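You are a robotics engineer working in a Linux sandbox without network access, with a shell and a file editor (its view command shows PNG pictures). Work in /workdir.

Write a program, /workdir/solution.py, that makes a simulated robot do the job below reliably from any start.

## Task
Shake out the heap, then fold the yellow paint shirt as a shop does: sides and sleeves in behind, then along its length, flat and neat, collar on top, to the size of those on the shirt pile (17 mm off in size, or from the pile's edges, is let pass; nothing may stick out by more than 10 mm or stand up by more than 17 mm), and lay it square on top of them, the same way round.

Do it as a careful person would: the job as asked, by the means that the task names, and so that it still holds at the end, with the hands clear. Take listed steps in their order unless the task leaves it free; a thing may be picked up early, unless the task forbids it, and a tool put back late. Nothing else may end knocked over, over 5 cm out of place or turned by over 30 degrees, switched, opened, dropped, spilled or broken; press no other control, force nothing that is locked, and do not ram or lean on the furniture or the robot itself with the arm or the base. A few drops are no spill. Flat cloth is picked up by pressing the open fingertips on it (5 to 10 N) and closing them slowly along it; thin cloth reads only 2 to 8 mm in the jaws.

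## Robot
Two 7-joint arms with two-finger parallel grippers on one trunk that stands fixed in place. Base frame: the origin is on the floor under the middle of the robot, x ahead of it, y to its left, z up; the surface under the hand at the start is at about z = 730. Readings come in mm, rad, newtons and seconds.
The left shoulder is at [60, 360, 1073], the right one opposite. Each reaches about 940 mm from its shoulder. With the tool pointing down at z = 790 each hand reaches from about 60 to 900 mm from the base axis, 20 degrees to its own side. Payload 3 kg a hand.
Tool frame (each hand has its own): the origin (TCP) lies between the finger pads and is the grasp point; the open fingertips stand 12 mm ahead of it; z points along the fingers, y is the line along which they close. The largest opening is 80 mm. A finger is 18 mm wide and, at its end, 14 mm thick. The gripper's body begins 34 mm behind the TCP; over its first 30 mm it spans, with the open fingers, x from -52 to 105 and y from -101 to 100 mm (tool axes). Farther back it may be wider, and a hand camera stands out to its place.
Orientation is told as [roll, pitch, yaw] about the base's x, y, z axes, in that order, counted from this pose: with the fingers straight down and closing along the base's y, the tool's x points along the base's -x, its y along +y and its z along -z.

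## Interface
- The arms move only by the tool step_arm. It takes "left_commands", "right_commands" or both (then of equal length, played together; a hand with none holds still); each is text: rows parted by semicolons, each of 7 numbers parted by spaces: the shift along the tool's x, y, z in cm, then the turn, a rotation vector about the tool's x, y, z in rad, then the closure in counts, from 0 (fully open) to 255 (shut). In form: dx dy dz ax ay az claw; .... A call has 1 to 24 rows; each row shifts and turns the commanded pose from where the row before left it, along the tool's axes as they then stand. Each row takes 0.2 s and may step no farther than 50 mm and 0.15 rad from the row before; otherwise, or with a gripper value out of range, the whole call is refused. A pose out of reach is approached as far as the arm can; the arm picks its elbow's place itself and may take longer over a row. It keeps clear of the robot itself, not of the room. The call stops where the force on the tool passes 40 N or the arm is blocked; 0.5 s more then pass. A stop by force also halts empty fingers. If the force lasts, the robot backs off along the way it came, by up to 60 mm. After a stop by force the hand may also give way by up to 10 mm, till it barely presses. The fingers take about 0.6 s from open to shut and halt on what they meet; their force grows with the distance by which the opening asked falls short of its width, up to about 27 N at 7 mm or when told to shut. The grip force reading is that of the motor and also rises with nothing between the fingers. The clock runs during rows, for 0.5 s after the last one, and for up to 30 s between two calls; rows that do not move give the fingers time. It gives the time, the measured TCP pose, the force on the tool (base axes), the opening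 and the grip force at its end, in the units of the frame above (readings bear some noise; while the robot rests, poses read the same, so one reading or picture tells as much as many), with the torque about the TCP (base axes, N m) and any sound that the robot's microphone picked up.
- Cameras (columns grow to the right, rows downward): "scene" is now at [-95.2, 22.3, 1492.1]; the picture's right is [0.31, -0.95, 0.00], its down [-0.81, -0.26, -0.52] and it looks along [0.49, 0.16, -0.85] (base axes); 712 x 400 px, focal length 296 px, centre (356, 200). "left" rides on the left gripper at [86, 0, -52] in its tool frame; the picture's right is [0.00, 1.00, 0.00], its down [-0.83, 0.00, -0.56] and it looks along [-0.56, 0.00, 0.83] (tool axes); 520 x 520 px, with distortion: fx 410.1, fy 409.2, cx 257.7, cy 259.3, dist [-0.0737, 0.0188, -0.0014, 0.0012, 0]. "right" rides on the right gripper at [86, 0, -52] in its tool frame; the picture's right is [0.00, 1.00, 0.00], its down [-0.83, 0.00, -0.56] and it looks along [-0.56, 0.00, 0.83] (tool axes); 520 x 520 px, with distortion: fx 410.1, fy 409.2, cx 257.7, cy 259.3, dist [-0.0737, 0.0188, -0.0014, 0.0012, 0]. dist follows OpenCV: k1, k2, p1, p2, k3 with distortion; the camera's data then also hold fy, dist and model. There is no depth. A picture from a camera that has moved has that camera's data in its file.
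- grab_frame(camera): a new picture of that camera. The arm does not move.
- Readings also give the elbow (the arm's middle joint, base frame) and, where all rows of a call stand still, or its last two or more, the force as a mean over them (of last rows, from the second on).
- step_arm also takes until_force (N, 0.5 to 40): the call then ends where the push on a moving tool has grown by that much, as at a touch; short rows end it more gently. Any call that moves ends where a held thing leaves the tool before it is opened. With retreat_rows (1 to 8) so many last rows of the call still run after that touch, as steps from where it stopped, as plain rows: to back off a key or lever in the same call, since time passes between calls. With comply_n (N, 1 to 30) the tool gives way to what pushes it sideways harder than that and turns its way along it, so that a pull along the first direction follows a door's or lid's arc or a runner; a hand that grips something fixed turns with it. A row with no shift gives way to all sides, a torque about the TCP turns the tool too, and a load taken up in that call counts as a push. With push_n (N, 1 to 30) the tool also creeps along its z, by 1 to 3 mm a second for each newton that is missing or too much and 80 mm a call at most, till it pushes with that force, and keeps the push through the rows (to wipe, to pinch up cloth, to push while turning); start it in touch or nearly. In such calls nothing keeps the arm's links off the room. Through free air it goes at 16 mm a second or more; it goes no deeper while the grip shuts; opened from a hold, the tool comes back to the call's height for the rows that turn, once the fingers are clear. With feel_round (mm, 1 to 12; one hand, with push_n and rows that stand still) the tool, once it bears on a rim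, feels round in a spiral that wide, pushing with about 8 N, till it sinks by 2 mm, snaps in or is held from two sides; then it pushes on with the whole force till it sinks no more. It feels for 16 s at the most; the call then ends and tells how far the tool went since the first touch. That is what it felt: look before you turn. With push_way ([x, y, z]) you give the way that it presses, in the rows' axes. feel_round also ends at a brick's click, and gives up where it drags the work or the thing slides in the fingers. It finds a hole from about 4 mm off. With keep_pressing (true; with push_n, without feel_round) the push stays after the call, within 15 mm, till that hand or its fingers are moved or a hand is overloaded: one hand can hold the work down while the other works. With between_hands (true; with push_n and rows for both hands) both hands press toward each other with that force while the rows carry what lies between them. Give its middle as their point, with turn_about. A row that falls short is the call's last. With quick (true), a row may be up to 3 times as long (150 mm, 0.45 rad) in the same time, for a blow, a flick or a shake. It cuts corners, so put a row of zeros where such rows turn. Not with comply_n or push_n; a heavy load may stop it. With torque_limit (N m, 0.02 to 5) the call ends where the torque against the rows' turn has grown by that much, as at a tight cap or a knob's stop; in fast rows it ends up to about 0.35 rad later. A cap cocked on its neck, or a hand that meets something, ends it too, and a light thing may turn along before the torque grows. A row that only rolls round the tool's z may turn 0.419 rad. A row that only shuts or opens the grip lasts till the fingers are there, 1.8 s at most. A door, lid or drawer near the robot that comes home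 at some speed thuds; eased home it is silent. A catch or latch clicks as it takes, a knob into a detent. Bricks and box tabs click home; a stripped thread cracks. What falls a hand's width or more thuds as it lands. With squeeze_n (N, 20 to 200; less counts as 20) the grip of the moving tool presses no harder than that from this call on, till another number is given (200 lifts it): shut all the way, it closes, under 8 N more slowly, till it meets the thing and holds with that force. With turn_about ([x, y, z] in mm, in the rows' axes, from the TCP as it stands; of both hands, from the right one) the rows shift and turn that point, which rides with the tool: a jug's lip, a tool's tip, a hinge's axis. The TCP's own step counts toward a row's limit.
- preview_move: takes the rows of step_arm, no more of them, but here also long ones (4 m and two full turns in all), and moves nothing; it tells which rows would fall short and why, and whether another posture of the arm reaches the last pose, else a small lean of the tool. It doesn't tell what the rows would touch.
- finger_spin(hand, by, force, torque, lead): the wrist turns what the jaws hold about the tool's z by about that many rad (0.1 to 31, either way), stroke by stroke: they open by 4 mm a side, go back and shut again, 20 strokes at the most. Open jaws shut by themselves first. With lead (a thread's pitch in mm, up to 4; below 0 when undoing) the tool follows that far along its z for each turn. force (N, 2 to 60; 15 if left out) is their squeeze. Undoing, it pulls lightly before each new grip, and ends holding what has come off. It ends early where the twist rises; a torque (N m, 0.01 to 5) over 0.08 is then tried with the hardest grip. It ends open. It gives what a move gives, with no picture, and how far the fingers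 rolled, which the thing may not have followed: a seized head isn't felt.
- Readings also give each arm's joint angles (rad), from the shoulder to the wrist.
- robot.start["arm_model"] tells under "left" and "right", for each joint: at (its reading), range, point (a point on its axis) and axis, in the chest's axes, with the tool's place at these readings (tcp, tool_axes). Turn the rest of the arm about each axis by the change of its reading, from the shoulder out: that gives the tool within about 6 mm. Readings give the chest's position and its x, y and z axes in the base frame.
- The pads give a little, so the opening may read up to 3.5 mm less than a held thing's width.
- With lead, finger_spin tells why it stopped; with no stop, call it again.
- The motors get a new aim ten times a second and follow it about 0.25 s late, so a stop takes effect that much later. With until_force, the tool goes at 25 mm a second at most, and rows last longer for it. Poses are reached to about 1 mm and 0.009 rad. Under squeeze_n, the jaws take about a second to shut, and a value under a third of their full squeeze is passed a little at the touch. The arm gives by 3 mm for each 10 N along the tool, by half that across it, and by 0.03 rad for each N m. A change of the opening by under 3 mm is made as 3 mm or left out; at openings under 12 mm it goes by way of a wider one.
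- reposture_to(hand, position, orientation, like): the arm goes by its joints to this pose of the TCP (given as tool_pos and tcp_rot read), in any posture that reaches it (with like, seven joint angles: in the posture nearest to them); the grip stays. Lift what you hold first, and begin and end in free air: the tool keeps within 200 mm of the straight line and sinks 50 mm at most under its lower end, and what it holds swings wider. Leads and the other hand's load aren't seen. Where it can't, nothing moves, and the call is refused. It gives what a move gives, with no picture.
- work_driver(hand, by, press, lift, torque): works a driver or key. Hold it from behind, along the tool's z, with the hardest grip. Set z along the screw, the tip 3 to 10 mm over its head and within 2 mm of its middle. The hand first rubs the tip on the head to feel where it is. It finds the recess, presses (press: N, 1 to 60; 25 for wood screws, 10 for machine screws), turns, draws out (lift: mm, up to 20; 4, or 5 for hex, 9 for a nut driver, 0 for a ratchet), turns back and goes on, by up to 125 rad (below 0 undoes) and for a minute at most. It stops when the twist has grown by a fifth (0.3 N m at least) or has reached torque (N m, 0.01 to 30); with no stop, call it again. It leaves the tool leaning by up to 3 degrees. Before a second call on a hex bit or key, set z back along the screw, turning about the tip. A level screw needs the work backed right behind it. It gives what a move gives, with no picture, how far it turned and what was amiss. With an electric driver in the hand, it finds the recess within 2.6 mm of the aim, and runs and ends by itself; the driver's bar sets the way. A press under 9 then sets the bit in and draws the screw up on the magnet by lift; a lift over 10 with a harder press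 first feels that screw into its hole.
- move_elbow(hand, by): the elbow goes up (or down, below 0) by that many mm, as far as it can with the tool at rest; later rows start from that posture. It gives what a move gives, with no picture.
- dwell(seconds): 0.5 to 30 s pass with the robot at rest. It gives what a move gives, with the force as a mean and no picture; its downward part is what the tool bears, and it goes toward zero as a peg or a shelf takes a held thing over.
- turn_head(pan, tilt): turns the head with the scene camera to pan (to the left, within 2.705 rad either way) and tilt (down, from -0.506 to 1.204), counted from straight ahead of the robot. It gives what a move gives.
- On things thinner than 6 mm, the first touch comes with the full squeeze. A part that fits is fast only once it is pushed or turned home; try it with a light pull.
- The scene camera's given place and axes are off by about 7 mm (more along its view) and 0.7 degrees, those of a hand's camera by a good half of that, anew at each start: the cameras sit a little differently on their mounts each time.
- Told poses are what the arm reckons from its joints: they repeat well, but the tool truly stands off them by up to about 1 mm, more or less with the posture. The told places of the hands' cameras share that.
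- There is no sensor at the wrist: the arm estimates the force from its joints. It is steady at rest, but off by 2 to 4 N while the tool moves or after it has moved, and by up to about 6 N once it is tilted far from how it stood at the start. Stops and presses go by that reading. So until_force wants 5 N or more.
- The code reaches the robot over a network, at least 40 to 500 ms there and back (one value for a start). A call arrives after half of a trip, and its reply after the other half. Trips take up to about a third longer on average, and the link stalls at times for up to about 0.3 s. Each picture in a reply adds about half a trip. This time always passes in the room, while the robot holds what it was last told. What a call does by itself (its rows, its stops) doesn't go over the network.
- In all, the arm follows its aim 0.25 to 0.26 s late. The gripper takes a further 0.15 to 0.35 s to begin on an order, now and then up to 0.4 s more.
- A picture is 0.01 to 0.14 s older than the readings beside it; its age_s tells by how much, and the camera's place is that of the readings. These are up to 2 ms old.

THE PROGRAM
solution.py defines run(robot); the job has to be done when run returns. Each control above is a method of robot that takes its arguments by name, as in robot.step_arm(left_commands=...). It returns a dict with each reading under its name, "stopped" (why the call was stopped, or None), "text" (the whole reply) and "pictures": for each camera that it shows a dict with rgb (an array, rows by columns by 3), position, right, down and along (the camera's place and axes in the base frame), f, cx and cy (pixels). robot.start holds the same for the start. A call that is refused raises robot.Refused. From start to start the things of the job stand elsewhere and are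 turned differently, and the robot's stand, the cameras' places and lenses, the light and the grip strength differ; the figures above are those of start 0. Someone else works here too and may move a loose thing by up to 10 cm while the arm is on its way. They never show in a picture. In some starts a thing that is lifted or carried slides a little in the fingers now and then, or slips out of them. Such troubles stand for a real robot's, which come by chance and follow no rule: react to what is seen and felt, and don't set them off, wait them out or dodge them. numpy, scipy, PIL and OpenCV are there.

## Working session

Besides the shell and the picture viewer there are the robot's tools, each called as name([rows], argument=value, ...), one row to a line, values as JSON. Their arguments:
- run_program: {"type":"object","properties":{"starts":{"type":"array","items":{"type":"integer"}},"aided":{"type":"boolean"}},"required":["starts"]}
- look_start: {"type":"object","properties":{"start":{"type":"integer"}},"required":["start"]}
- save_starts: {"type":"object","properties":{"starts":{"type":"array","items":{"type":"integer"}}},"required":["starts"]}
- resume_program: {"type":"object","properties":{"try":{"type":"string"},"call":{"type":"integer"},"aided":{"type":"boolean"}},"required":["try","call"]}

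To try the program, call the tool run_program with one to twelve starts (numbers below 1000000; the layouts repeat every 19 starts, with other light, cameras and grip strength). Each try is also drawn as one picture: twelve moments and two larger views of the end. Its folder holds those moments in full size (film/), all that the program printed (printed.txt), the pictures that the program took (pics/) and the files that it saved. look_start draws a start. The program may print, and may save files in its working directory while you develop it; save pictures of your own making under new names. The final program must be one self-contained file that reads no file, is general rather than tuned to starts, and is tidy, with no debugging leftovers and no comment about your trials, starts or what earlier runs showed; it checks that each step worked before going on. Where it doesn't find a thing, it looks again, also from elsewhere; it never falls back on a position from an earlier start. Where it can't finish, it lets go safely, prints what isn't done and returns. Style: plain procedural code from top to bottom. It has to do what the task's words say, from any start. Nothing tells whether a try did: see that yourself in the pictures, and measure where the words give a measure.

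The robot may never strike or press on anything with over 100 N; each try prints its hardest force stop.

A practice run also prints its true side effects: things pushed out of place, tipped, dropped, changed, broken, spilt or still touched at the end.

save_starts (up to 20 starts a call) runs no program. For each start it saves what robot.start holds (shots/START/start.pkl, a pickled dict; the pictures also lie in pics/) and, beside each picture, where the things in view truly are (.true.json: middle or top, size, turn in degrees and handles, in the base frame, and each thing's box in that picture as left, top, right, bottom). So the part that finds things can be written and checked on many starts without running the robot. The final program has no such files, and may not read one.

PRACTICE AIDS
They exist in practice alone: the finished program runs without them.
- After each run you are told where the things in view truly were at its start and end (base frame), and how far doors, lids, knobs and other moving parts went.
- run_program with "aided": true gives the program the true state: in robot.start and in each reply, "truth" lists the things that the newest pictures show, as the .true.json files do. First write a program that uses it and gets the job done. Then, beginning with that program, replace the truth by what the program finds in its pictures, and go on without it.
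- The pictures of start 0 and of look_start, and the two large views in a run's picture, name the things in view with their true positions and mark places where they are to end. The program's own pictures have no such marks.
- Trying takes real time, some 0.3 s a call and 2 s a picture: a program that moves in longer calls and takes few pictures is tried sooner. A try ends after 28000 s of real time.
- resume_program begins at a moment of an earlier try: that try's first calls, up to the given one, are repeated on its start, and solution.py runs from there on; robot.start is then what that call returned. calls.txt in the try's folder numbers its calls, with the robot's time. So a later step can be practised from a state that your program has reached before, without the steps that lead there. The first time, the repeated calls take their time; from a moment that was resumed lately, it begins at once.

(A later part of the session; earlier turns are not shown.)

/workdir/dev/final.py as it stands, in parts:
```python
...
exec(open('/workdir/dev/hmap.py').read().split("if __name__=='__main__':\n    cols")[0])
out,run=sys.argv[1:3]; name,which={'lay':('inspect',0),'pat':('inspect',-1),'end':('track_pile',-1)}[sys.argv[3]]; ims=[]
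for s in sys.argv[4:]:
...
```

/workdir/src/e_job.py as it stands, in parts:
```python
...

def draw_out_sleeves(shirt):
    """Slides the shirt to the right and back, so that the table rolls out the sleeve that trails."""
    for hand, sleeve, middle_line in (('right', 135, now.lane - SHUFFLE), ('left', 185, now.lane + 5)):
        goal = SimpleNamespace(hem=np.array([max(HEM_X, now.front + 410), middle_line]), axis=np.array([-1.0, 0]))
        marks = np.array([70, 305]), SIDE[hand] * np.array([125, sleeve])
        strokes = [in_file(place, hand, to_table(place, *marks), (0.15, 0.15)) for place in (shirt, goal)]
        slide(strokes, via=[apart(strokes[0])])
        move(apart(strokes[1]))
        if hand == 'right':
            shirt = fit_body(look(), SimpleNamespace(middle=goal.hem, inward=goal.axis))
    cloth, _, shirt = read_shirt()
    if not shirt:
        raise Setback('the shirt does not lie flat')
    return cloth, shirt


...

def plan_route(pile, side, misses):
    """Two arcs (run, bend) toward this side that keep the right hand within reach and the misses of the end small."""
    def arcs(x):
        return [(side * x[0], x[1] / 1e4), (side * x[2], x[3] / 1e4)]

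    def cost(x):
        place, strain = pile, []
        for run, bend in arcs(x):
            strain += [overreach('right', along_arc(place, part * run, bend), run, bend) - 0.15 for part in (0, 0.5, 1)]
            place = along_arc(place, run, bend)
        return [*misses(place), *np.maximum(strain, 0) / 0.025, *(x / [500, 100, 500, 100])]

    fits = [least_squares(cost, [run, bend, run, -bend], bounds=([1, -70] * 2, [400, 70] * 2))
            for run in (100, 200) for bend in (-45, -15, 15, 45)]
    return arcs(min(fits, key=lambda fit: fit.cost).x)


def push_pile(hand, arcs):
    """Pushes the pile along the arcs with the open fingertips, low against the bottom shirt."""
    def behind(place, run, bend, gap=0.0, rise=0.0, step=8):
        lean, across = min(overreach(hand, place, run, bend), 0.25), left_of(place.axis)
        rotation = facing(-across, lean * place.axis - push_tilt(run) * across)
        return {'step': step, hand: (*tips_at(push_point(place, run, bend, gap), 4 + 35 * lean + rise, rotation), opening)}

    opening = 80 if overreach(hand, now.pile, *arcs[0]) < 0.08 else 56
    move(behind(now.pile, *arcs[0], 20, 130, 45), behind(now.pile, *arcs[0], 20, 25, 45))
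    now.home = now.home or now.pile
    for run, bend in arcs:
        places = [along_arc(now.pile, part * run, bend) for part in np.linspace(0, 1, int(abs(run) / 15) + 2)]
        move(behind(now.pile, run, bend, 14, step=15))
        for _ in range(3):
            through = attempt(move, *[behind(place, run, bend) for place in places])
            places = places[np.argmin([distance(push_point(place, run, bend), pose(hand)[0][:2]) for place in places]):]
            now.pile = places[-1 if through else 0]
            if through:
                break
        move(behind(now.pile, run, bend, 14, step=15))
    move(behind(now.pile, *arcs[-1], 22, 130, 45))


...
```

run_program(starts=[57,60,62,63,64,65,68,70,71,72,73,75], aided=true)

```text
start 57: the program ran to its end; ended at 385 s after 219 calls; force stops 4, the hardest at 40 N; side effects: none; picture: runs/024_start57/film.png
truly, at the start (base frame, mm): yellow paint shirt middle [385.0, 59.0, 762.0], its own corners (two of the hem, then the upper outer ends) [[464.0, 63.0, 731.0], [392.0, 54.0, 731.0], [336.0, 157.0, 731.0], [440.0, -18.0, 731.0]], the middle of its top edge [301.0, 81.0, 735.0], 20% lying open; laundry tray middle [623.0, 414.0, 755.0], turned -12.0 degrees
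truly, at the end (base frame, mm): yellow paint shirt middle [655.0, -521.0, 784.0], its own corners (two of the hem, then the upper outer ends) [[752.0, -449.0, 776.0], [727.0, -549.0, 782.0], [662.0, -513.0, 777.0], [669.0, -556.0, 788.0]], the middle of its top edge [772.0, -517.0, 773.0], 28% lying open; folded purple paint shirt middle [668.0, -505.0, 761.0], turned -84.0 degrees; folded teal paint shirt middle [670.0, -500.0, 740.0], turned -83.0 degrees; laundry tray middle [623.0, 414.0, 755.0], turned -12.0 degrees

start 60: the program ran to its end; ended at 1117 s after 636 calls; force stops 9, the hardest at 40 N; side effects: none; picture: runs/024_start60/film.png
truly, at the start (base frame, mm): yellow paint shirt middle [485.0, 9.0, 762.0], its own corners (two of the hem, then the upper outer ends) [[564.0, 13.0, 731.0], [492.0, 4.0, 731.0], [436.0, 107.0, 731.0], [540.0, -68.0, 731.0]], the middle of its top edge [401.0, 31.0, 735.0], 20% lying open; laundry tray middle [727.0, 397.0, 755.0], turned 5.0 degrees
truly, at the end (base frame, mm): yellow paint shirt middle [709.0, -35.0, 741.0], its own corners (two of the hem, then the upper outer ends) [[713.0, -322.0, 739.0], [588.0, -100.0, 741.0], [718.0, 207.0, 746.0], [610.0, -88.0, 743.0]], the middle of its top edge [755.0, 116.0, 736.0], 32% lying open; folded purple paint shirt middle [720.0, -521.0, 761.0], turned -59.0 degrees; folded teal paint shirt middle [719.0, -525.0, 740.0], turned -59.0 degrees
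Not done: the shirt does not lie flat

start 62: the program ran to its end; ended at 357 s after 203 calls; force stops 0; side effects: none; picture: runs/024_start62/film.png
truly, at the start (base frame, mm): yellow paint shirt middle [391.0, 127.0, 762.0], its own corners (two of the hem, then the upper outer ends) [[312.0, 123.0, 731.0], [384.0, 132.0, 731.0], [440.0, 29.0, 731.0], [336.0, 204.0, 731.0]], the middle of its top edge [475.0, 105.0, 735.0], 20% lying open; laundry tray middle [637.0, 504.0, 755.0], turned 1.0 degrees
truly, at the end (base frame, mm): yellow paint shirt middle [514.0, -451.0, 782.0], its own corners (two of the hem, then the upper outer ends) [[610.0, -417.0, 774.0], [594.0, -524.0, 775.0], [550.0, -410.0, 782.0], [566.0, -495.0, 784.0]], the middle of its top edge [633.0, -475.0, 773.0], 29% lying open; folded purple paint shirt middle [526.0, -437.0, 761.0], turned -98.0 degrees; folded teal paint shirt middle [528.0, -442.0, 740.0], turned -98.0 degrees

start 63: the program ran to its end; ended at 434 s after 242 calls; force stops 6, the hardest at 40 N; side effects: none; picture: runs/024_start63/film.png
truly, at the start (base frame, mm): yellow paint shirt middle [441.0, 27.0, 762.0], its own corners (two of the hem, then the upper outer ends) [[362.0, 23.0, 731.0], [434.0, 32.0, 731.0], [490.0, -71.0, 731.0], [386.0, 104.0, 731.0]], the middle of its top edge [525.0, 5.0, 735.0], 20% lying open; laundry tray middle [669.0, 366.0, 755.0], turned 13.0 degrees
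truly, at the end (base frame, mm): yellow paint shirt middle [701.0, -536.0, 782.0], its own corners (two of the hem, then the upper outer ends) [[768.0, -469.0, 779.0], [797.0, -554.0, 775.0], [730.0, -492.0, 787.0], [740.0, -581.0, 790.0]], the middle of its top edge [822.0, -530.0, 773.0], 29% lying open; folded purple paint shirt middle [720.0, -503.0, 761.0], turned -77.0 degrees; folded teal paint shirt middle [720.0, -495.0, 740.0], turned -77.0 degrees; laundry tray middle [669.0, 366.0, 755.0], turned 13.0 degrees
Not done: the shirt does not lie square on the pile

start 64: the program ran to its end; ended at 405 s after 223 calls; force stops 5, the hardest at 40 N; side effects: none; picture: runs/024_start64/film.png
truly, at the start (base frame, mm): yellow paint shirt middle [391.0, 27.0, 762.0], its own corners (two of the hem, then the upper outer ends) [[312.0, 23.0, 731.0], [384.0, 32.0, 731.0], [440.0, -71.0, 731.0], [336.0, 104.0, 731.0]], the middle of its top edge [475.0, 5.0, 735.0], 20% lying open; laundry tray middle [565.0, 417.0, 755.0], turned 1.0 degrees; folded purple paint shirt middle [691.0, -539.0, 761.0], turned -105.0 degrees; folded teal paint shirt middle [687.0, -548.0, 740.0], turned -108.0 degrees
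truly, at the end (base frame, mm): yellow paint shirt middle [664.0, -558.0, 782.0], its own corners (two of the hem, then the upper outer ends) [[757.0, -553.0, 774.0], [734.0, -627.0, 775.0], [699.0, -545.0, 779.0], [678.0, -636.0, 786.0]], the middle of its top edge [773.0, -607.0, 773.0], 28% lying open; folded purple paint shirt middle [691.0, -535.0, 761.0], turned -111.0 degrees; folded teal paint shirt middle [691.0, -533.0, 740.0], turned -107.0 degrees; laundry tray middle [565.0, 417.0, 755.0], turned 1.0 degrees

start 65: the program ran to its end; ended at 1092 s after 646 calls; force stops 11, the hardest at 40 N; side effects: none; picture: runs/024_start65/film.png
truly, at the start (base frame, mm): yellow paint shirt middle [491.0, 77.0, 762.0], its own corners (two of the hem, then the upper outer ends) [[412.0, 73.0, 731.0], [484.0, 81.0, 731.0], [540.0, -21.0, 731.0], [436.0, 154.0, 731.0]], the middle of its top edge [575.0, 55.0, 735.0], 20% lying open
truly, at the end (base frame, mm): yellow paint shirt middle [675.0, -37.0, 738.0], its own corners (two of the hem, then the upper outer ends) [[721.0, -320.0, 741.0], [568.0, -107.0, 756.0], [709.0, 208.0, 743.0], [501.0, -116.0, 732.0]], the middle of its top edge [627.0, 116.0, 732.0], 51% lying open; folded purple paint shirt middle [842.0, -507.0, 761.0], turned -75.0 degrees; folded teal paint shirt middle [843.0, -491.0, 740.0], turned -71.0 degrees
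Not done: the shirt does not lie flat

start 68: the program ran to its end; ended at 330 s after 204 calls; force stops 2, the hardest at 40 N; side effects: none; picture: runs/024_start68/film.png
truly, at the start (base frame, mm): yellow paint shirt middle [391.0, 127.0, 762.0], its own corners (two of the hem, then the upper outer ends) [[312.0, 123.0, 731.0], [384.0, 132.0, 731.0], [440.0, 29.0, 731.0], [336.0, 204.0, 731.0]], the middle of its top edge [475.0, 105.0, 735.0], 20% lying open; laundry tray middle [662.0, 495.0, 755.0], turned -5.0 degrees
truly, at the end (base frame, mm): yellow paint shirt middle [627.0, -429.0, 783.0], its own corners (two of the hem, then the upper outer ends) [[707.0, -369.0, 777.0], [718.0, -444.0, 776.0], [644.0, -376.0, 789.0], [683.0, -452.0, 791.0]], the middle of its top edge [741.0, -404.0, 773.0], 28% lying open; folded purple paint shirt middle [631.0, -410.0, 761.0], turned -73.0 degrees; folded teal paint shirt middle [633.0, -410.0, 740.0], turned -73.0 degrees

start 70: the program ran to its end; ended at 341 s after 206 calls; force stops 0; side effects: none; picture: runs/024_start70/film.png
truly, at the start (base frame, mm): yellow paint shirt middle [491.0, 27.0, 762.0], its own corners (two of the hem, then the upper outer ends) [[412.0, 23.0, 731.0], [484.0, 31.0, 731.0], [540.0, -71.0, 731.0], [436.0, 104.0, 731.0]], the middle of its top edge [575.0, 5.0, 735.0], 20% lying open; laundry tray middle [749.0, 381.0, 755.0], turned -5.0 degrees; folded purple paint shirt middle [662.0, -500.0, 761.0], turned -111.0 degrees; folded teal paint shirt middle [656.0, -504.0, 740.0], turned -114.0 degrees
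truly, at the end (base frame, mm): yellow paint shirt middle [653.0, -498.0, 782.0], its own corners (two of the hem, then the upper outer ends) [[766.0, -404.0, 747.0], [714.0, -568.0, 775.0], [671.0, -476.0, 782.0], [710.0, -546.0, 782.0]], the middle of its top edge [769.0, -545.0, 773.0], 32% lying open; folded purple paint shirt middle [670.0, -498.0, 761.0], turned -107.0 degrees; folded teal paint shirt middle [669.0, -495.0, 740.0], turned -104.0 degrees

start 71: the program ran to its end; ended at 376 s after 208 calls; force stops 4, the hardest at 40 N; side effects: none; picture: runs/024_start71/film.png
truly, at the start (base frame, mm): yellow paint shirt middle [391.0, 77.0, 762.0], its own corners (two of the hem, then the upper outer ends) [[312.0, 73.0, 731.0], [384.0, 82.0, 731.0], [440.0, -21.0, 731.0], [336.0, 154.0, 731.0]], the middle of its top edge [475.0, 55.0, 735.0], 20% lying open; laundry tray middle [567.0, 446.0, 755.0], turned 3.0 degrees
truly, at the end (base frame, mm): yellow paint shirt middle [665.0, -515.0, 784.0], its own corners (two of the hem, then the upper outer ends) [[758.0, -487.0, 776.0], [741.0, -551.0, 775.0], [698.0, -468.0, 784.0], [676.0, -556.0, 785.0]], the middle of its top edge [783.0, -525.0, 773.0], 28% lying open; folded purple paint shirt middle [680.0, -494.0, 761.0], turned -91.0 degrees; folded teal paint shirt middle [680.0, -492.0, 740.0], turned -90.0 degrees; laundry tray middle [567.0, 446.0, 755.0], turned 3.0 degrees

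start 72: the program ran to its end; ended at 406 s after 220 calls; force stops 3, the hardest at 40 N; side effects: none; picture: runs/024_start72/film.png
truly, at the start (base frame, mm): yellow paint shirt middle [541.0, 27.0, 762.0], its own corners (two of the hem, then the upper outer ends) [[462.0, 22.0, 731.0], [534.0, 31.0, 731.0], [590.0, -71.0, 731.0], [486.0, 104.0, 731.0]], the middle of its top edge [625.0, 5.0, 735.0], 20% lying open; laundry tray middle [786.0, 411.0, 755.0], turned 0.0 degrees; folded purple paint shirt middle [812.0, -539.0, 761.0], turned -113.0 degrees
truly, at the end (base frame, mm): yellow paint shirt middle [805.0, -566.0, 781.0], its own corners (two of the hem, then the upper outer ends) [[894.0, -522.0, 776.0], [885.0, -600.0, 778.0], [859.0, -543.0, 777.0], [848.0, -631.0, 786.0]], the middle of its top edge [927.0, -579.0, 773.0], 29% lying open; folded purple paint shirt middle [836.0, -531.0, 761.0], turned -92.0 degrees; folded teal paint shirt middle [843.0, -511.0, 740.0], turned -86.0 degrees

start 73: the program ran to its end; ended at 472 s after 251 calls; force stops 8, the hardest at 40 N; side effects: none; picture: runs/024_start73/film.png
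truly, at the start (base frame, mm): yellow paint shirt middle [485.0, 9.0, 762.0], its own corners (two of the hem, then the upper outer ends) [[564.0, 13.0, 731.0], [492.0, 4.0, 731.0], [436.0, 107.0, 731.0], [540.0, -68.0, 731.0]], the middle of its top edge [401.0, 31.0, 735.0], 20% lying open; laundry tray middle [688.0, 400.0, 755.0], turned -8.0 degrees
truly, at the end (base frame, mm): yellow paint shirt middle [724.0, -609.0, 783.0], its own corners (two of the hem, then the upper outer ends) [[824.0, -549.0, 776.0], [822.0, -632.0, 777.0], [739.0, -573.0, 782.0], [742.0, -621.0, 786.0]], the middle of its top edge [837.0, -600.0, 773.0], 27% lying open; folded purple paint shirt middle [734.0, -582.0, 761.0], turned -84.0 degrees; folded teal paint shirt middle [737.0, -578.0, 740.0], turned -84.0 degrees

start 75: the program ran to its end; ended at 359 s after 206 calls; force stops 3, the hardest at 40 N; side effects: none; picture: runs/024_start75/film.png
truly, at the start (base frame, mm): yellow paint shirt middle [441.0, 127.0, 762.0], its own corners (two of the hem, then the upper outer ends) [[362.0, 123.0, 731.0], [434.0, 132.0, 731.0], [490.0, 29.0, 731.0], [386.0, 204.0, 731.0]], the middle of its top edge [525.0, 105.0, 735.0], 20% lying open; laundry tray middle [721.0, 492.0, 755.0], turned 4.0 degrees
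truly, at the end (base frame, mm): yellow paint shirt middle [600.0, -488.0, 782.0], its own corners (two of the hem, then the upper outer ends) [[704.0, -467.0, 778.0], [683.0, -538.0, 779.0], [625.0, -457.0, 781.0], [636.0, -556.0, 788.0]], the middle of its top edge [716.0, -520.0, 773.0], 29% lying open; folded purple paint shirt middle [621.0, -472.0, 761.0], turned -103.0 degrees; folded teal paint shirt middle [620.0, -478.0, 740.0], turned -102.0 degrees
```

```bash
cd /workdir; ls -d runs/* | tail -3; S="57 60 62 63 64 65 68 70 71 72 73 75"; python dev/final.py /tmp/a.png 024 lay $S; echo; python dev/final.py /tmp/c.png 024 pat $S; echo;  python dev/final.py /tmp/b.png 024 end $S; for s in $S; do echo "-- $s: $(grep '^== \|^SETBACK' runs/024_start$s/log.txt | awk '{printf "%s ", ($1=="SETBACK" ? "!"$2 : $2)}' | sed 's/shake_and_lay/S/g; s/fold_side fold_side//g; s/plan_route //g; s/draw_out_sleeves/slv/g; s/push_pile/P/g; s/track_pile/T/g' | cut -c1-420)"; done
```

```text
runs/024_start72
runs/024_start73
runs/024_start75
57  over c/f/l/r [-6.  4.  3. -8.] box 226x183 -1deg w [170. 179. 181.] top 814.0 teal [ 2. -3.]
60  over c/f/l/r [-4.  4. 18.  1.] box 229x207 -0deg w [174. 195. 196.] top 805.0 teal [ 2. -3.]
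62  over c/f/l/r [ 8. -1. -4. 11.] box 234x197 -1deg w [169. 184. 194.] top 808.0 teal [ 2. -5.]
63  over c/f/l/r [10. -0. -1.  7.] box 237x189 -7deg w [166. 179. 182.] top 808.0 teal [ 1. -5.]
64  over c/f/l/r [-2.  1. -0. -2.] box 227x187 -0deg w [170. 181. 175.] top 806.0 teal [ 1. -5.]
65  over c/f/l/r [ 4.  5. 21.  9.] box 232x219 -6deg w [177. 213. 208.] top 802.0 teal [1. 1.]
68  over c/f/l/r [-2.  1. -2.  4.] box 226x191 -2deg w [167. 182. 189.] top 808.0 teal [ 2. -4.]
70  over c/f/l/r [ 5.  5. 11. -2.] box 238x197 2deg w [175. 193. 190.] top 806.0 teal [ 1. -5.]
71  over c/f/l/r [-2.  1. -3. -2.] box 228x182 -1deg w [167. 177. 176.] top 806.0 teal [ 1. -5.]
72  over c/f/l/r [-12.   8.   2.  12.] box 225x203 -1deg w [174. 186. 201.] top 808.0 teal [ 2. -2.]
73  over c/f/l/r [-7.  5.  1.  0.] box 224x190 -3deg w [159. 180. 190.] top 810.0 teal [ 2. -3.]
75  over c/f/l/r [-4.  6. -2.  6.] box 231x193 1deg w [172. 185. 192.] top 802.0 teal [ 2. -5.]

57  over c/f/l/r [-1.  2.  4. -8.] box 229x185 1deg w [173. 180. 183.] top 807.0 teal [ 2. -3.]
60  over c/f/l/r [-2. -4. 21. 27.] box 223x237 1deg w [180. 214. 235.] top 808.0 teal [ 2. -3.]
62  over c/f/l/r [11. -1. -2. 11.] box 235x200 -4deg w [170. 184. 195.] top 802.0 teal [ 2. -5.]
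63  over c/f/l/r [-1. 10.  0. 13.] box 234x197 -6deg w [167. 187. 188.] top 805.0 teal [ 1. -6.]
64  over c/f/l/r [ 4.  0.  2. -3.] box 232x187 2deg w [170. 180. 174.] top 801.0 teal [ 1. -5.]
65  over c/f/l/r [ 4.  5. 21.  9.] box 232x219 -6deg w [177. 213. 208.] top 802.0 teal [1. 1.]
68  over c/f/l/r [1. 0. 2. 0.] box 229x191 1deg w [166. 185. 190.] top 803.0 teal [ 2. -4.]
70  over c/f/l/r [ 6.  4. 10. -1.] box 238x198 1deg w [175. 193. 189.] top 802.0 teal [ 1. -5.]
71  over c/f/l/r [ 3. -1. -4. -2.] box 230x183 1deg w [168. 178. 178.] top 800.0 teal [ 1. -5.]
72  over c/f/l/r [-9. 10.  2. 13.] box 229x204 -0deg w [175. 192. 201.] top 799.0 teal [ 2. -2.]
73  over c/f/l/r [-5.  3.  3.  1.] box 226x193 -2deg w [162. 181. 193.] top 806.0 teal [ 2. -3.]
75  over c/f/l/r [-1.  6. -3.  7.] box 232x193 1deg w [172. 187. 191.] top 797.0 teal [ 2. -5.]

57  over c/f/l/r [ -5.   6. -14.  11.] box 227x188 -3deg w [175. 184. 185.] top 807.0 teal [3. 5.]
-- 57: return_pile spread_out S turn_round S slv fold_sides  fold_length fetch_pile P transfer pick_up lay_on square_up inspect inspect pat_flat inspect return_pile T P T 
-- 60: return_pile spread_out S turn_round S slv fold_sides  fold_length fetch_pile P transfer pick_up lay_on square_up inspect pick_up lay_on inspect pick_up !square_up withdraw inspect !inspect withdraw return_pile T P T P T spread_out S S S S S !spread_out withdraw spread_out S S S S turn_round S turn_round !spread_out withdraw spread_out S turn_round S S turn_round S S !spread_out withdraw withdraw withdraw return_pile 
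-- 62: return_pile spread_out S S slv fold_sides  fold_length fetch_pile P transfer pick_up lay_on square_up inspect inspect pat_flat inspect return_pile T P T 
-- 63: return_pile spread_out S S slv fold_sides  fold_length fetch_pile P transfer pick_up lay_on square_up inspect pick_up !pick_up !square_up withdraw inspect pat_flat inspect withdraw return_pile T P T P T 
-- 64: return_pile spread_out S S slv fold_sides  fold_length fetch_pile P transfer pick_up lay_on square_up inspect inspect pat_flat inspect return_pile T P T P T 
-- 65: return_pile spread_out S S slv fold_sides  fold_length fetch_pile P transfer pick_up lay_on square_up inspect pick_up !square_up withdraw inspect !inspect withdraw return_pile T P T P T spread_out S S S S S S turn_round !spread_out withdraw spread_out S S turn_round S turn_round S S !spread_out withdraw spread_out S S S S S S S !spread_out withdraw withdraw withdraw return_pile T 
-- 68: return_pile spread_out S S slv fold_sides  fold_length fetch_pile P transfer pick_up lay_on square_up inspect inspect pat_flat inspect return_pile T P T 
-- 70: return_pile spread_out S S slv fold_sides  fold_length fetch_pile P transfer pick_up lay_on square_up inspect inspect pat_flat inspect return_pile T P T 
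-- 71: return_pile spread_out S S slv fold_sides  fold_length fetch_pile P transfer pick_up lay_on square_up inspect inspect pat_flat inspect return_pile T P T 
-- 72: return_pile spread_out S S slv fold_sides  fold_length fetch_pile P transfer pick_up lay_on square_up inspect inspect pat_flat inspect return_pile T P T P T 
-- 73: return_pile spread_out S turn_round S slv fold_sides  fold_length fetch_pile P transfer pick_up lay_on square_up inspect inspect pat_flat inspect return_pile T P T P T P T 
-- 75: return_pile spread_out S S slv fold_sides  fold_length fetch_pile P transfer pick_up lay_on square_up inspect inspect pat_flat inspect return_pile T P T Traceback (most recent call last):
  File "/workdir/dev/final.py", line 15, in <module>
    c=ns['map_cloth'](D[0],mid,783,(440,440)); p=(c.outline-mid)@np.column_stack([ax,ac]); b=ns['box_round'](p,np.array([1.,0]))
                                                  ^^^^^^^^^
AttributeError: 'NoneType' object has no attribute 'outline'
```

```bash
cd /workdir && for s in 57 60 62 63 64 65 68 70 71 72 73 75; do echo "-- $s: $(awk '/^\[/{h=$1" "$NF} /passed its limit/{match($0,/row [0-9]+ \([a-z]+/); printf "%s(%s) ", h, substr($0,RSTART+4,RLENGTH-4)}' runs/024_start$s/log.txt | cut -c1-600)"; done
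```

```text
-- 57: [206] return_pile>push_pile>attempt(21 (right) [210] return_pile>push_pile>attempt(6 (right) [211] return_pile>push_pile>attempt(9 (right) [212] return_pile>push_pile>attempt(17 (right) 
-- 60: [226] return_pile>push_pile>attempt(17 (right) [227] return_pile>push_pile>attempt(11 (right) [231] return_pile>push_pile>attempt(6 (right) [232] return_pile>push_pile>attempt(8 (right) [233] return_pile>push_pile>attempt(9 (right) [321] pinch>attempt>set_opening(1 (left) [360] fold_shirt>spread_out>pinch(1 (left) [360] fold_shirt>spread_out>pinch(1 (left) [553] pinch>attempt>set_opening(1 (right) [608] pinch>attempt>set_opening(1 (right) 
-- 62: 
-- 63: [214] return_pile>push_pile>attempt(17 (right) [215] return_pile>push_pile>attempt(11 (right) [216] return_pile>push_pile>attempt(14 (right) [219] return_pile>push_pile>attempt(8 (right) [220] return_pile>push_pile>attempt(10 (right) [221] return_pile>push_pile>attempt(18 (right) 
-- 64: [195] return_pile>push_pile>attempt(7 (right) [199] return_pile>push_pile>attempt(13 (right) [200] return_pile>push_pile>attempt(10 (right) [201] return_pile>push_pile>attempt(19 (right) [212] return_pile>push_pile>attempt(11 (right) 
-- 65: [196] return_pile>push_pile>attempt(17 (left) [197] return_pile>push_pile>attempt(8 (left) [209] return_pile>push_pile>attempt(15 (right) [210] return_pile>push_pile>attempt(16 (right) [307] pinch>attempt>set_opening(1 (left) [445] pinch>attempt>set_opening(1 (right) [467] pinch>attempt>set_opening(1 (right) [513] pinch>attempt>set_opening(1 (right) [535] pinch>attempt>set_opening(1 (right) [577] pinch>attempt>set_opening(1 (right) [618] pinch>attempt>set_opening(1 (right) 
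-- 68: [195] return_pile>push_pile>attempt(13 (right) [196] return_pile>push_pile>attempt(8 (right) 
-- 70: 
-- 71: [195] return_pile>push_pile>attempt(17 (right) [199] return_pile>push_pile>attempt(17 (right) [200] return_pile>push_pile>attempt(12 (right) [201] return_pile>push_pile>attempt(11 (right) 
-- 72: [196] return_pile>push_pile>attempt(12 (left) [197] return_pile>push_pile>attempt(10 (left) [198] return_pile>push_pile>attempt(9 (left) 
-- 73: [207] return_pile>push_pile>attempt(20 (right) [208] return_pile>push_pile>attempt(21 (right) [212] return_pile>push_pile>attempt(4 (right) [213] return_pile>push_pile>attempt(6 (right) [214] return_pile>push_pile>attempt(6 (right) [225] return_pile>push_pile>attempt(7 (right) [226] return_pile>push_pile>attempt(11 (right) [227] return_pile>push_pile>attempt(7 (right) 
-- 75: [193] return_pile>push_pile>attempt(16 (right) [197] return_pile>push_pile>attempt(8 (right) [198] return_pile>push_pile>attempt(14 (right) 
```

```bash
cd /workdir && wc -l src/*.py && cat src/a_head.py src/b_move.py
```

```text
  102 src/a_head.py
  113 src/b_move.py
  186 src/c_see.py
  195 src/d_look.py
  580 src/e_job.py
 1176 total
"""Shakes out the yellow shirt, folds it as a shop does and lays it on the shirt pile.

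Lengths are in mm and angles in rad, in the base frame. A pose is (position, rotation matrix).
"""
from types import SimpleNamespace

import cv2
import numpy as np
from scipy.optimize import least_squares
from scipy.spatial import cKDTree
from scipy.spatial.transform import Rotation

HANDS = ('left', 'right')
SIDE = {'left': 1, 'right': -1}
OTHER = {'left': 'right', 'right': 'left'}
SHOULDER = {hand: np.array([60.0, 360.0 * SIDE[hand]]) for hand in HANDS}
FINGERS_DOWN = np.diag([-1.0, 1.0, -1.0])
TABLE = 730.0
FINGERTIP = 12.0    # the fingertips stand this far ahead of the TCP
PLY = 3.0           # thickness of the flat shirt, front and back together

# Half of the shirt's body: (distance from the hem, distance from the middle line).
HEM_CORNER, ARMPIT, SHOULDER_SEAM, COLLAR_TIP = (0, 160), (255, 160), (388, 138), (430, 55)

CAMERA_AT, CAMERA_LOOKS = np.array([86.0, 0, -52]), np.array([-0.56, 0, 0.83])
POSTURE = {'left': [0.0, 0.0, 0.5, 1.82, -0.2, 1.4, -1.0], 'right': [-1.4, 0.45, 1.9, 1.96, -0.62, 1.5, -0.92]}
PARKING = {'left': (500, 260), 'right': (480, -400)}
REACH, EASY_REACH, WRIST = 785, (365, 768), 207
PRESS, TOUCH = 3.3, 1.6
LAY_OPENING, LAY_BITE, LAY_LEAN, SLACK = 38, 27, 0.45, 12
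SHAKE = np.array([(0, 0, 90), (0, 0, 0), (0, 0, 90), (0, 0, 0)])
ROUNDS, FLAT, BLOTS, SHUFFLE, HEM_X = 7, (6, 16), 500, 100, 755
ARCH, DUCK, CORNER_STATION, TAPER, NARROW = 0.85, 0.32, 24, 26, 10
SIDE_OPENING, SIDE_BITE, SIDE_LOSS, SIDE_LEAN, SIDE_HEIGHTS, SIDE_MISS = 34, np.array([22, 26]), np.array([12, 14]), (0.3, 0.45), (20, 36), 14
HEM_SPAN, HEM_OPENING, HEM_BITE, HEM_LOSS, HEM_LEAN, HEM_HEIGHT, LENGTH_MISS = 126, 38, 27, 18, 0.55, 50, 14
END_OPENING, END_BITE, END_SWEEP, END_LEAN, END_CLEAR, OVER, SHORT = 48, 32, 55, 0.5, 16, 15, 2
END_SPAN, END_INWARD, END_SLIT = 130, {'left': 0.25, 'right': 0.0}, 28
PUSHER, GYRATION, PILE_LOFT, END_REST, PUSH_TILT = 14, 80, 7, 18, 0.65
HANDOVER, STRETCH, DRIFT, PILE_RIM, EDGE_MISS, STICK_OUT, MISFIT = 170, 12, (0.0, -2.5), 4.5, 16, 12, 22
PATS = [(30, 66), (30, 33), (30, 0), (30, -33), (30, -66), (-62, -66), (-62, 0), (-62, 66)]

now = SimpleNamespace()


class Setback(Exception):
    """A step did not come out as it should."""


# ---------------------------------------------------------------- geometry

def turn(vector):
    return Rotation.from_rotvec(vector).as_matrix()


def unit(vector):
    return np.asarray(vector, float) / np.linalg.norm(vector)


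def left_of(direction):
    return np.array([-direction[1], direction[0]])


def turned(direction, angle):
    return np.cos(angle) * np.asarray(direction) + np.sin(angle) * left_of(direction)


def angle_between(first, second):
    return np.arctan2(left_of(first) @ second, np.dot(first, second))


def distance(a, b):
    return np.linalg.norm(np.subtract(a, b), axis=-1)


def at_height(point, height):
    return np.array([point[0], point[1], TABLE + height])


def rotation_of(attitude):
    """Fingers down with the camera at a heading, then the fingertips leaned toward x and y."""
    heading, lean_x, lean_y = attitude
    return turn([lean_y, -lean_x, 0]) @ turn([0, 0, heading - np.pi]) @ FINGERS_DOWN


def tips_at(point, height, rotation):
    """The pose that puts the fingertips so high over this point of the table."""
    return at_height(point, height + 9 * abs(rotation[2, 0])) - FINGERTIP * rotation[:, 2], rotation


def attitude_of(hand, rotation):
    """The inverse of rotation_of, with the heading counted within the range of this hand's wrist."""
    fingers = rotation[:, 2]
    lean = fingers[:2] / np.sinc(np.arccos(np.clip(-fingers[2], -1, 1)) / np.pi)
    camera = turn([-lean[1], lean[0], 0]) @ rotation[:, 0]
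    heading = (SIDE[hand] * np.arctan2(camera[1], camera[0]) + 0.9) % (2 * np.pi) - 0.9
    return np.array([SIDE[hand] * heading, *lean])


def facing(camera, lean=(0, 0)):
    return rotation_of((np.arctan2(camera[1], camera[0]), *lean))


# ---------------------------------------------------------------- moving

def call(control, **arguments):
    reply = getattr(now.robot, control)(**arguments)
    now.reading = {**now.reading, **reply}
    return reply


def pose(hand):
    tilt = Rotation.from_euler('xyz', now.reading[hand + '_tcp_rot']).as_matrix()
    return np.array(now.reading[hand + '_tool_pos'], float), tilt @ FINGERS_DOWN


def follow_aim(cut_short):
    """Keeps the commanded poses in step with the robot's, which start anew after a stop."""
    for hand in HANDS:
        (aim, aim_turn), (place, place_turn) = now.aim[hand], pose(hand)
        free = place[2] > TABLE + 90 and np.linalg.norm(now.reading[hand + '_force']) < 6
        share = 1.0 if cut_short or distance(aim, place) > 15 else 0.3 if free else 0.0
        slip = Rotation.from_matrix(place_turn @ aim_turn.T).as_rotvec()
        now.aim[hand] = aim + share * (place - aim), turn(share * slip) @ aim_turn


def play(paths, **options):
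    """Runs each hand through its list of (position, rotation, opening), one row each."""
    for first in range(0, len(next(iter(paths.values()))), 24):
        commands = {}
        for hand, path in paths.items():
            rows = []
            for place, rotation, opening in path[first:first + 24]:
                aim, aim_turn = now.aim[hand]
                row = *(aim_turn.T @ (place - aim) / 10), *Rotation.from_matrix(aim_turn.T @ rotation).as_rotvec()
                rows.append(' '.join(f'{value:.4f}' for value in row) + f' {round(255 * (1 - opening / 80))}')
                now.aim[hand], now.opening[hand] = (place, rotation), opening
            commands[hand + '_commands'] = ';'.join(rows)
        reply = call('step_arm', **commands, **options)
        lag = max(distance(now.aim[hand][0], pose(hand)[0]) for hand in paths)
        fell_short = 'out of reach' in reply['text']
        follow_aim(fell_short or bool(reply['stopped']))
        if reply['stopped'] and 'as much as was asked' in reply['stopped']:
            return
        if reply['stopped'] or (fell_short and lag > 10):
            raise Setback(reply['stopped'] or 'a move was out of reach')


def move(*waypoints, **options):
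    """Goes through waypoints, each {hand: (position, rotation, opening)}; what is None or left out stays.

    A waypoint's 'step' is its longest row in mm.
    """
    hands = [hand for hand in HANDS if any(hand in waypoint for waypoint in waypoints)]
    last = {hand: (*now.aim[hand], now.opening[hand]) for hand in hands}
    paths = {hand: [] for hand in hands}
    for waypoint in waypoints:
        goal = {hand: [old if new is None else new for old, new in zip(last[hand], (*waypoint.get(hand, ()), None, None, None))]
                for hand in hands}
        swing = {hand: attitude_of(hand, goal[hand][1]) - attitude_of(hand, last[hand][1]) for hand in hands}
        rows = int(max(max(distance(goal[hand][0], last[hand][0]) / waypoint.get('step', 45),
                           np.linalg.norm(swing[hand]) / 0.125) for hand in hands)) + 1
        for hand in hands:
            place, attitude = last[hand][0], attitude_of(hand, last[hand][1])
            paths[hand] += [(place + (goal[hand][0] - place) * part, rotation_of(attitude + swing[hand] * part), goal[hand][2])
                            for part in np.arange(1, rows + 1) / rows]
        last = goal
    play(paths, **options)


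def attempt(step, *arguments):
    """Runs a step that may be cut short without harm; tells whether it went through."""
    try:
        step(*arguments)
    except Setback:
        return False
    return True


def shifted(hands, shift, **extra):
    return {**{hand: (now.aim[hand][0] + shift,) for hand in hands}, **extra}


def set_opening(hands, opening):
    move({hand: (None, None, opening) for hand in hands})


def abreast(x, height, span, forward=0.0, inward=0.0):
    """Both hands side by side over the work lane, cameras outward."""
    return {hand: (at_height((x, now.lane + side * span / 2), height), facing((0, side), (forward, -side * inward)))
            for hand, side in SIDE.items()}


def reach_lean(hand, point, closing):
    """The lean, at right angles to the closing line, that a hand needs for a far or very near point on the table."""
    outward = point - SHOULDER[hand]
    way, reach = left_of(closing) * np.sign(left_of(closing) @ outward), np.linalg.norm(outward)
    lever = WRIST * max(way @ outward / reach, 0.6)
    return way * np.clip((reach - np.clip(reach, *EASY_REACH)) / lever, -0.4, 0.4)


def within_reach(spots):
    """Whether each hand reaches its (point on the table, rotation)."""
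    return all(310 < distance(point - WRIST * rotation[:2, 2], SHOULDER[hand]) < REACH for hand, (point, rotation) in spots.items())


def unwind(hand, place, rotation):
    """Goes to a pose in free air by the joints, which brings elbow and wrist back to their usual posture."""
    try:
        call('reposture_to', hand=hand, position=place.tolist(), like=POSTURE[hand],
             orientation=Rotation.from_matrix(rotation @ FINGERS_DOWN).as_euler('xyz').tolist())
        now.aim[hand] = pose(hand)
    except now.robot.Refused:
        move({hand: (place, rotation)})
```

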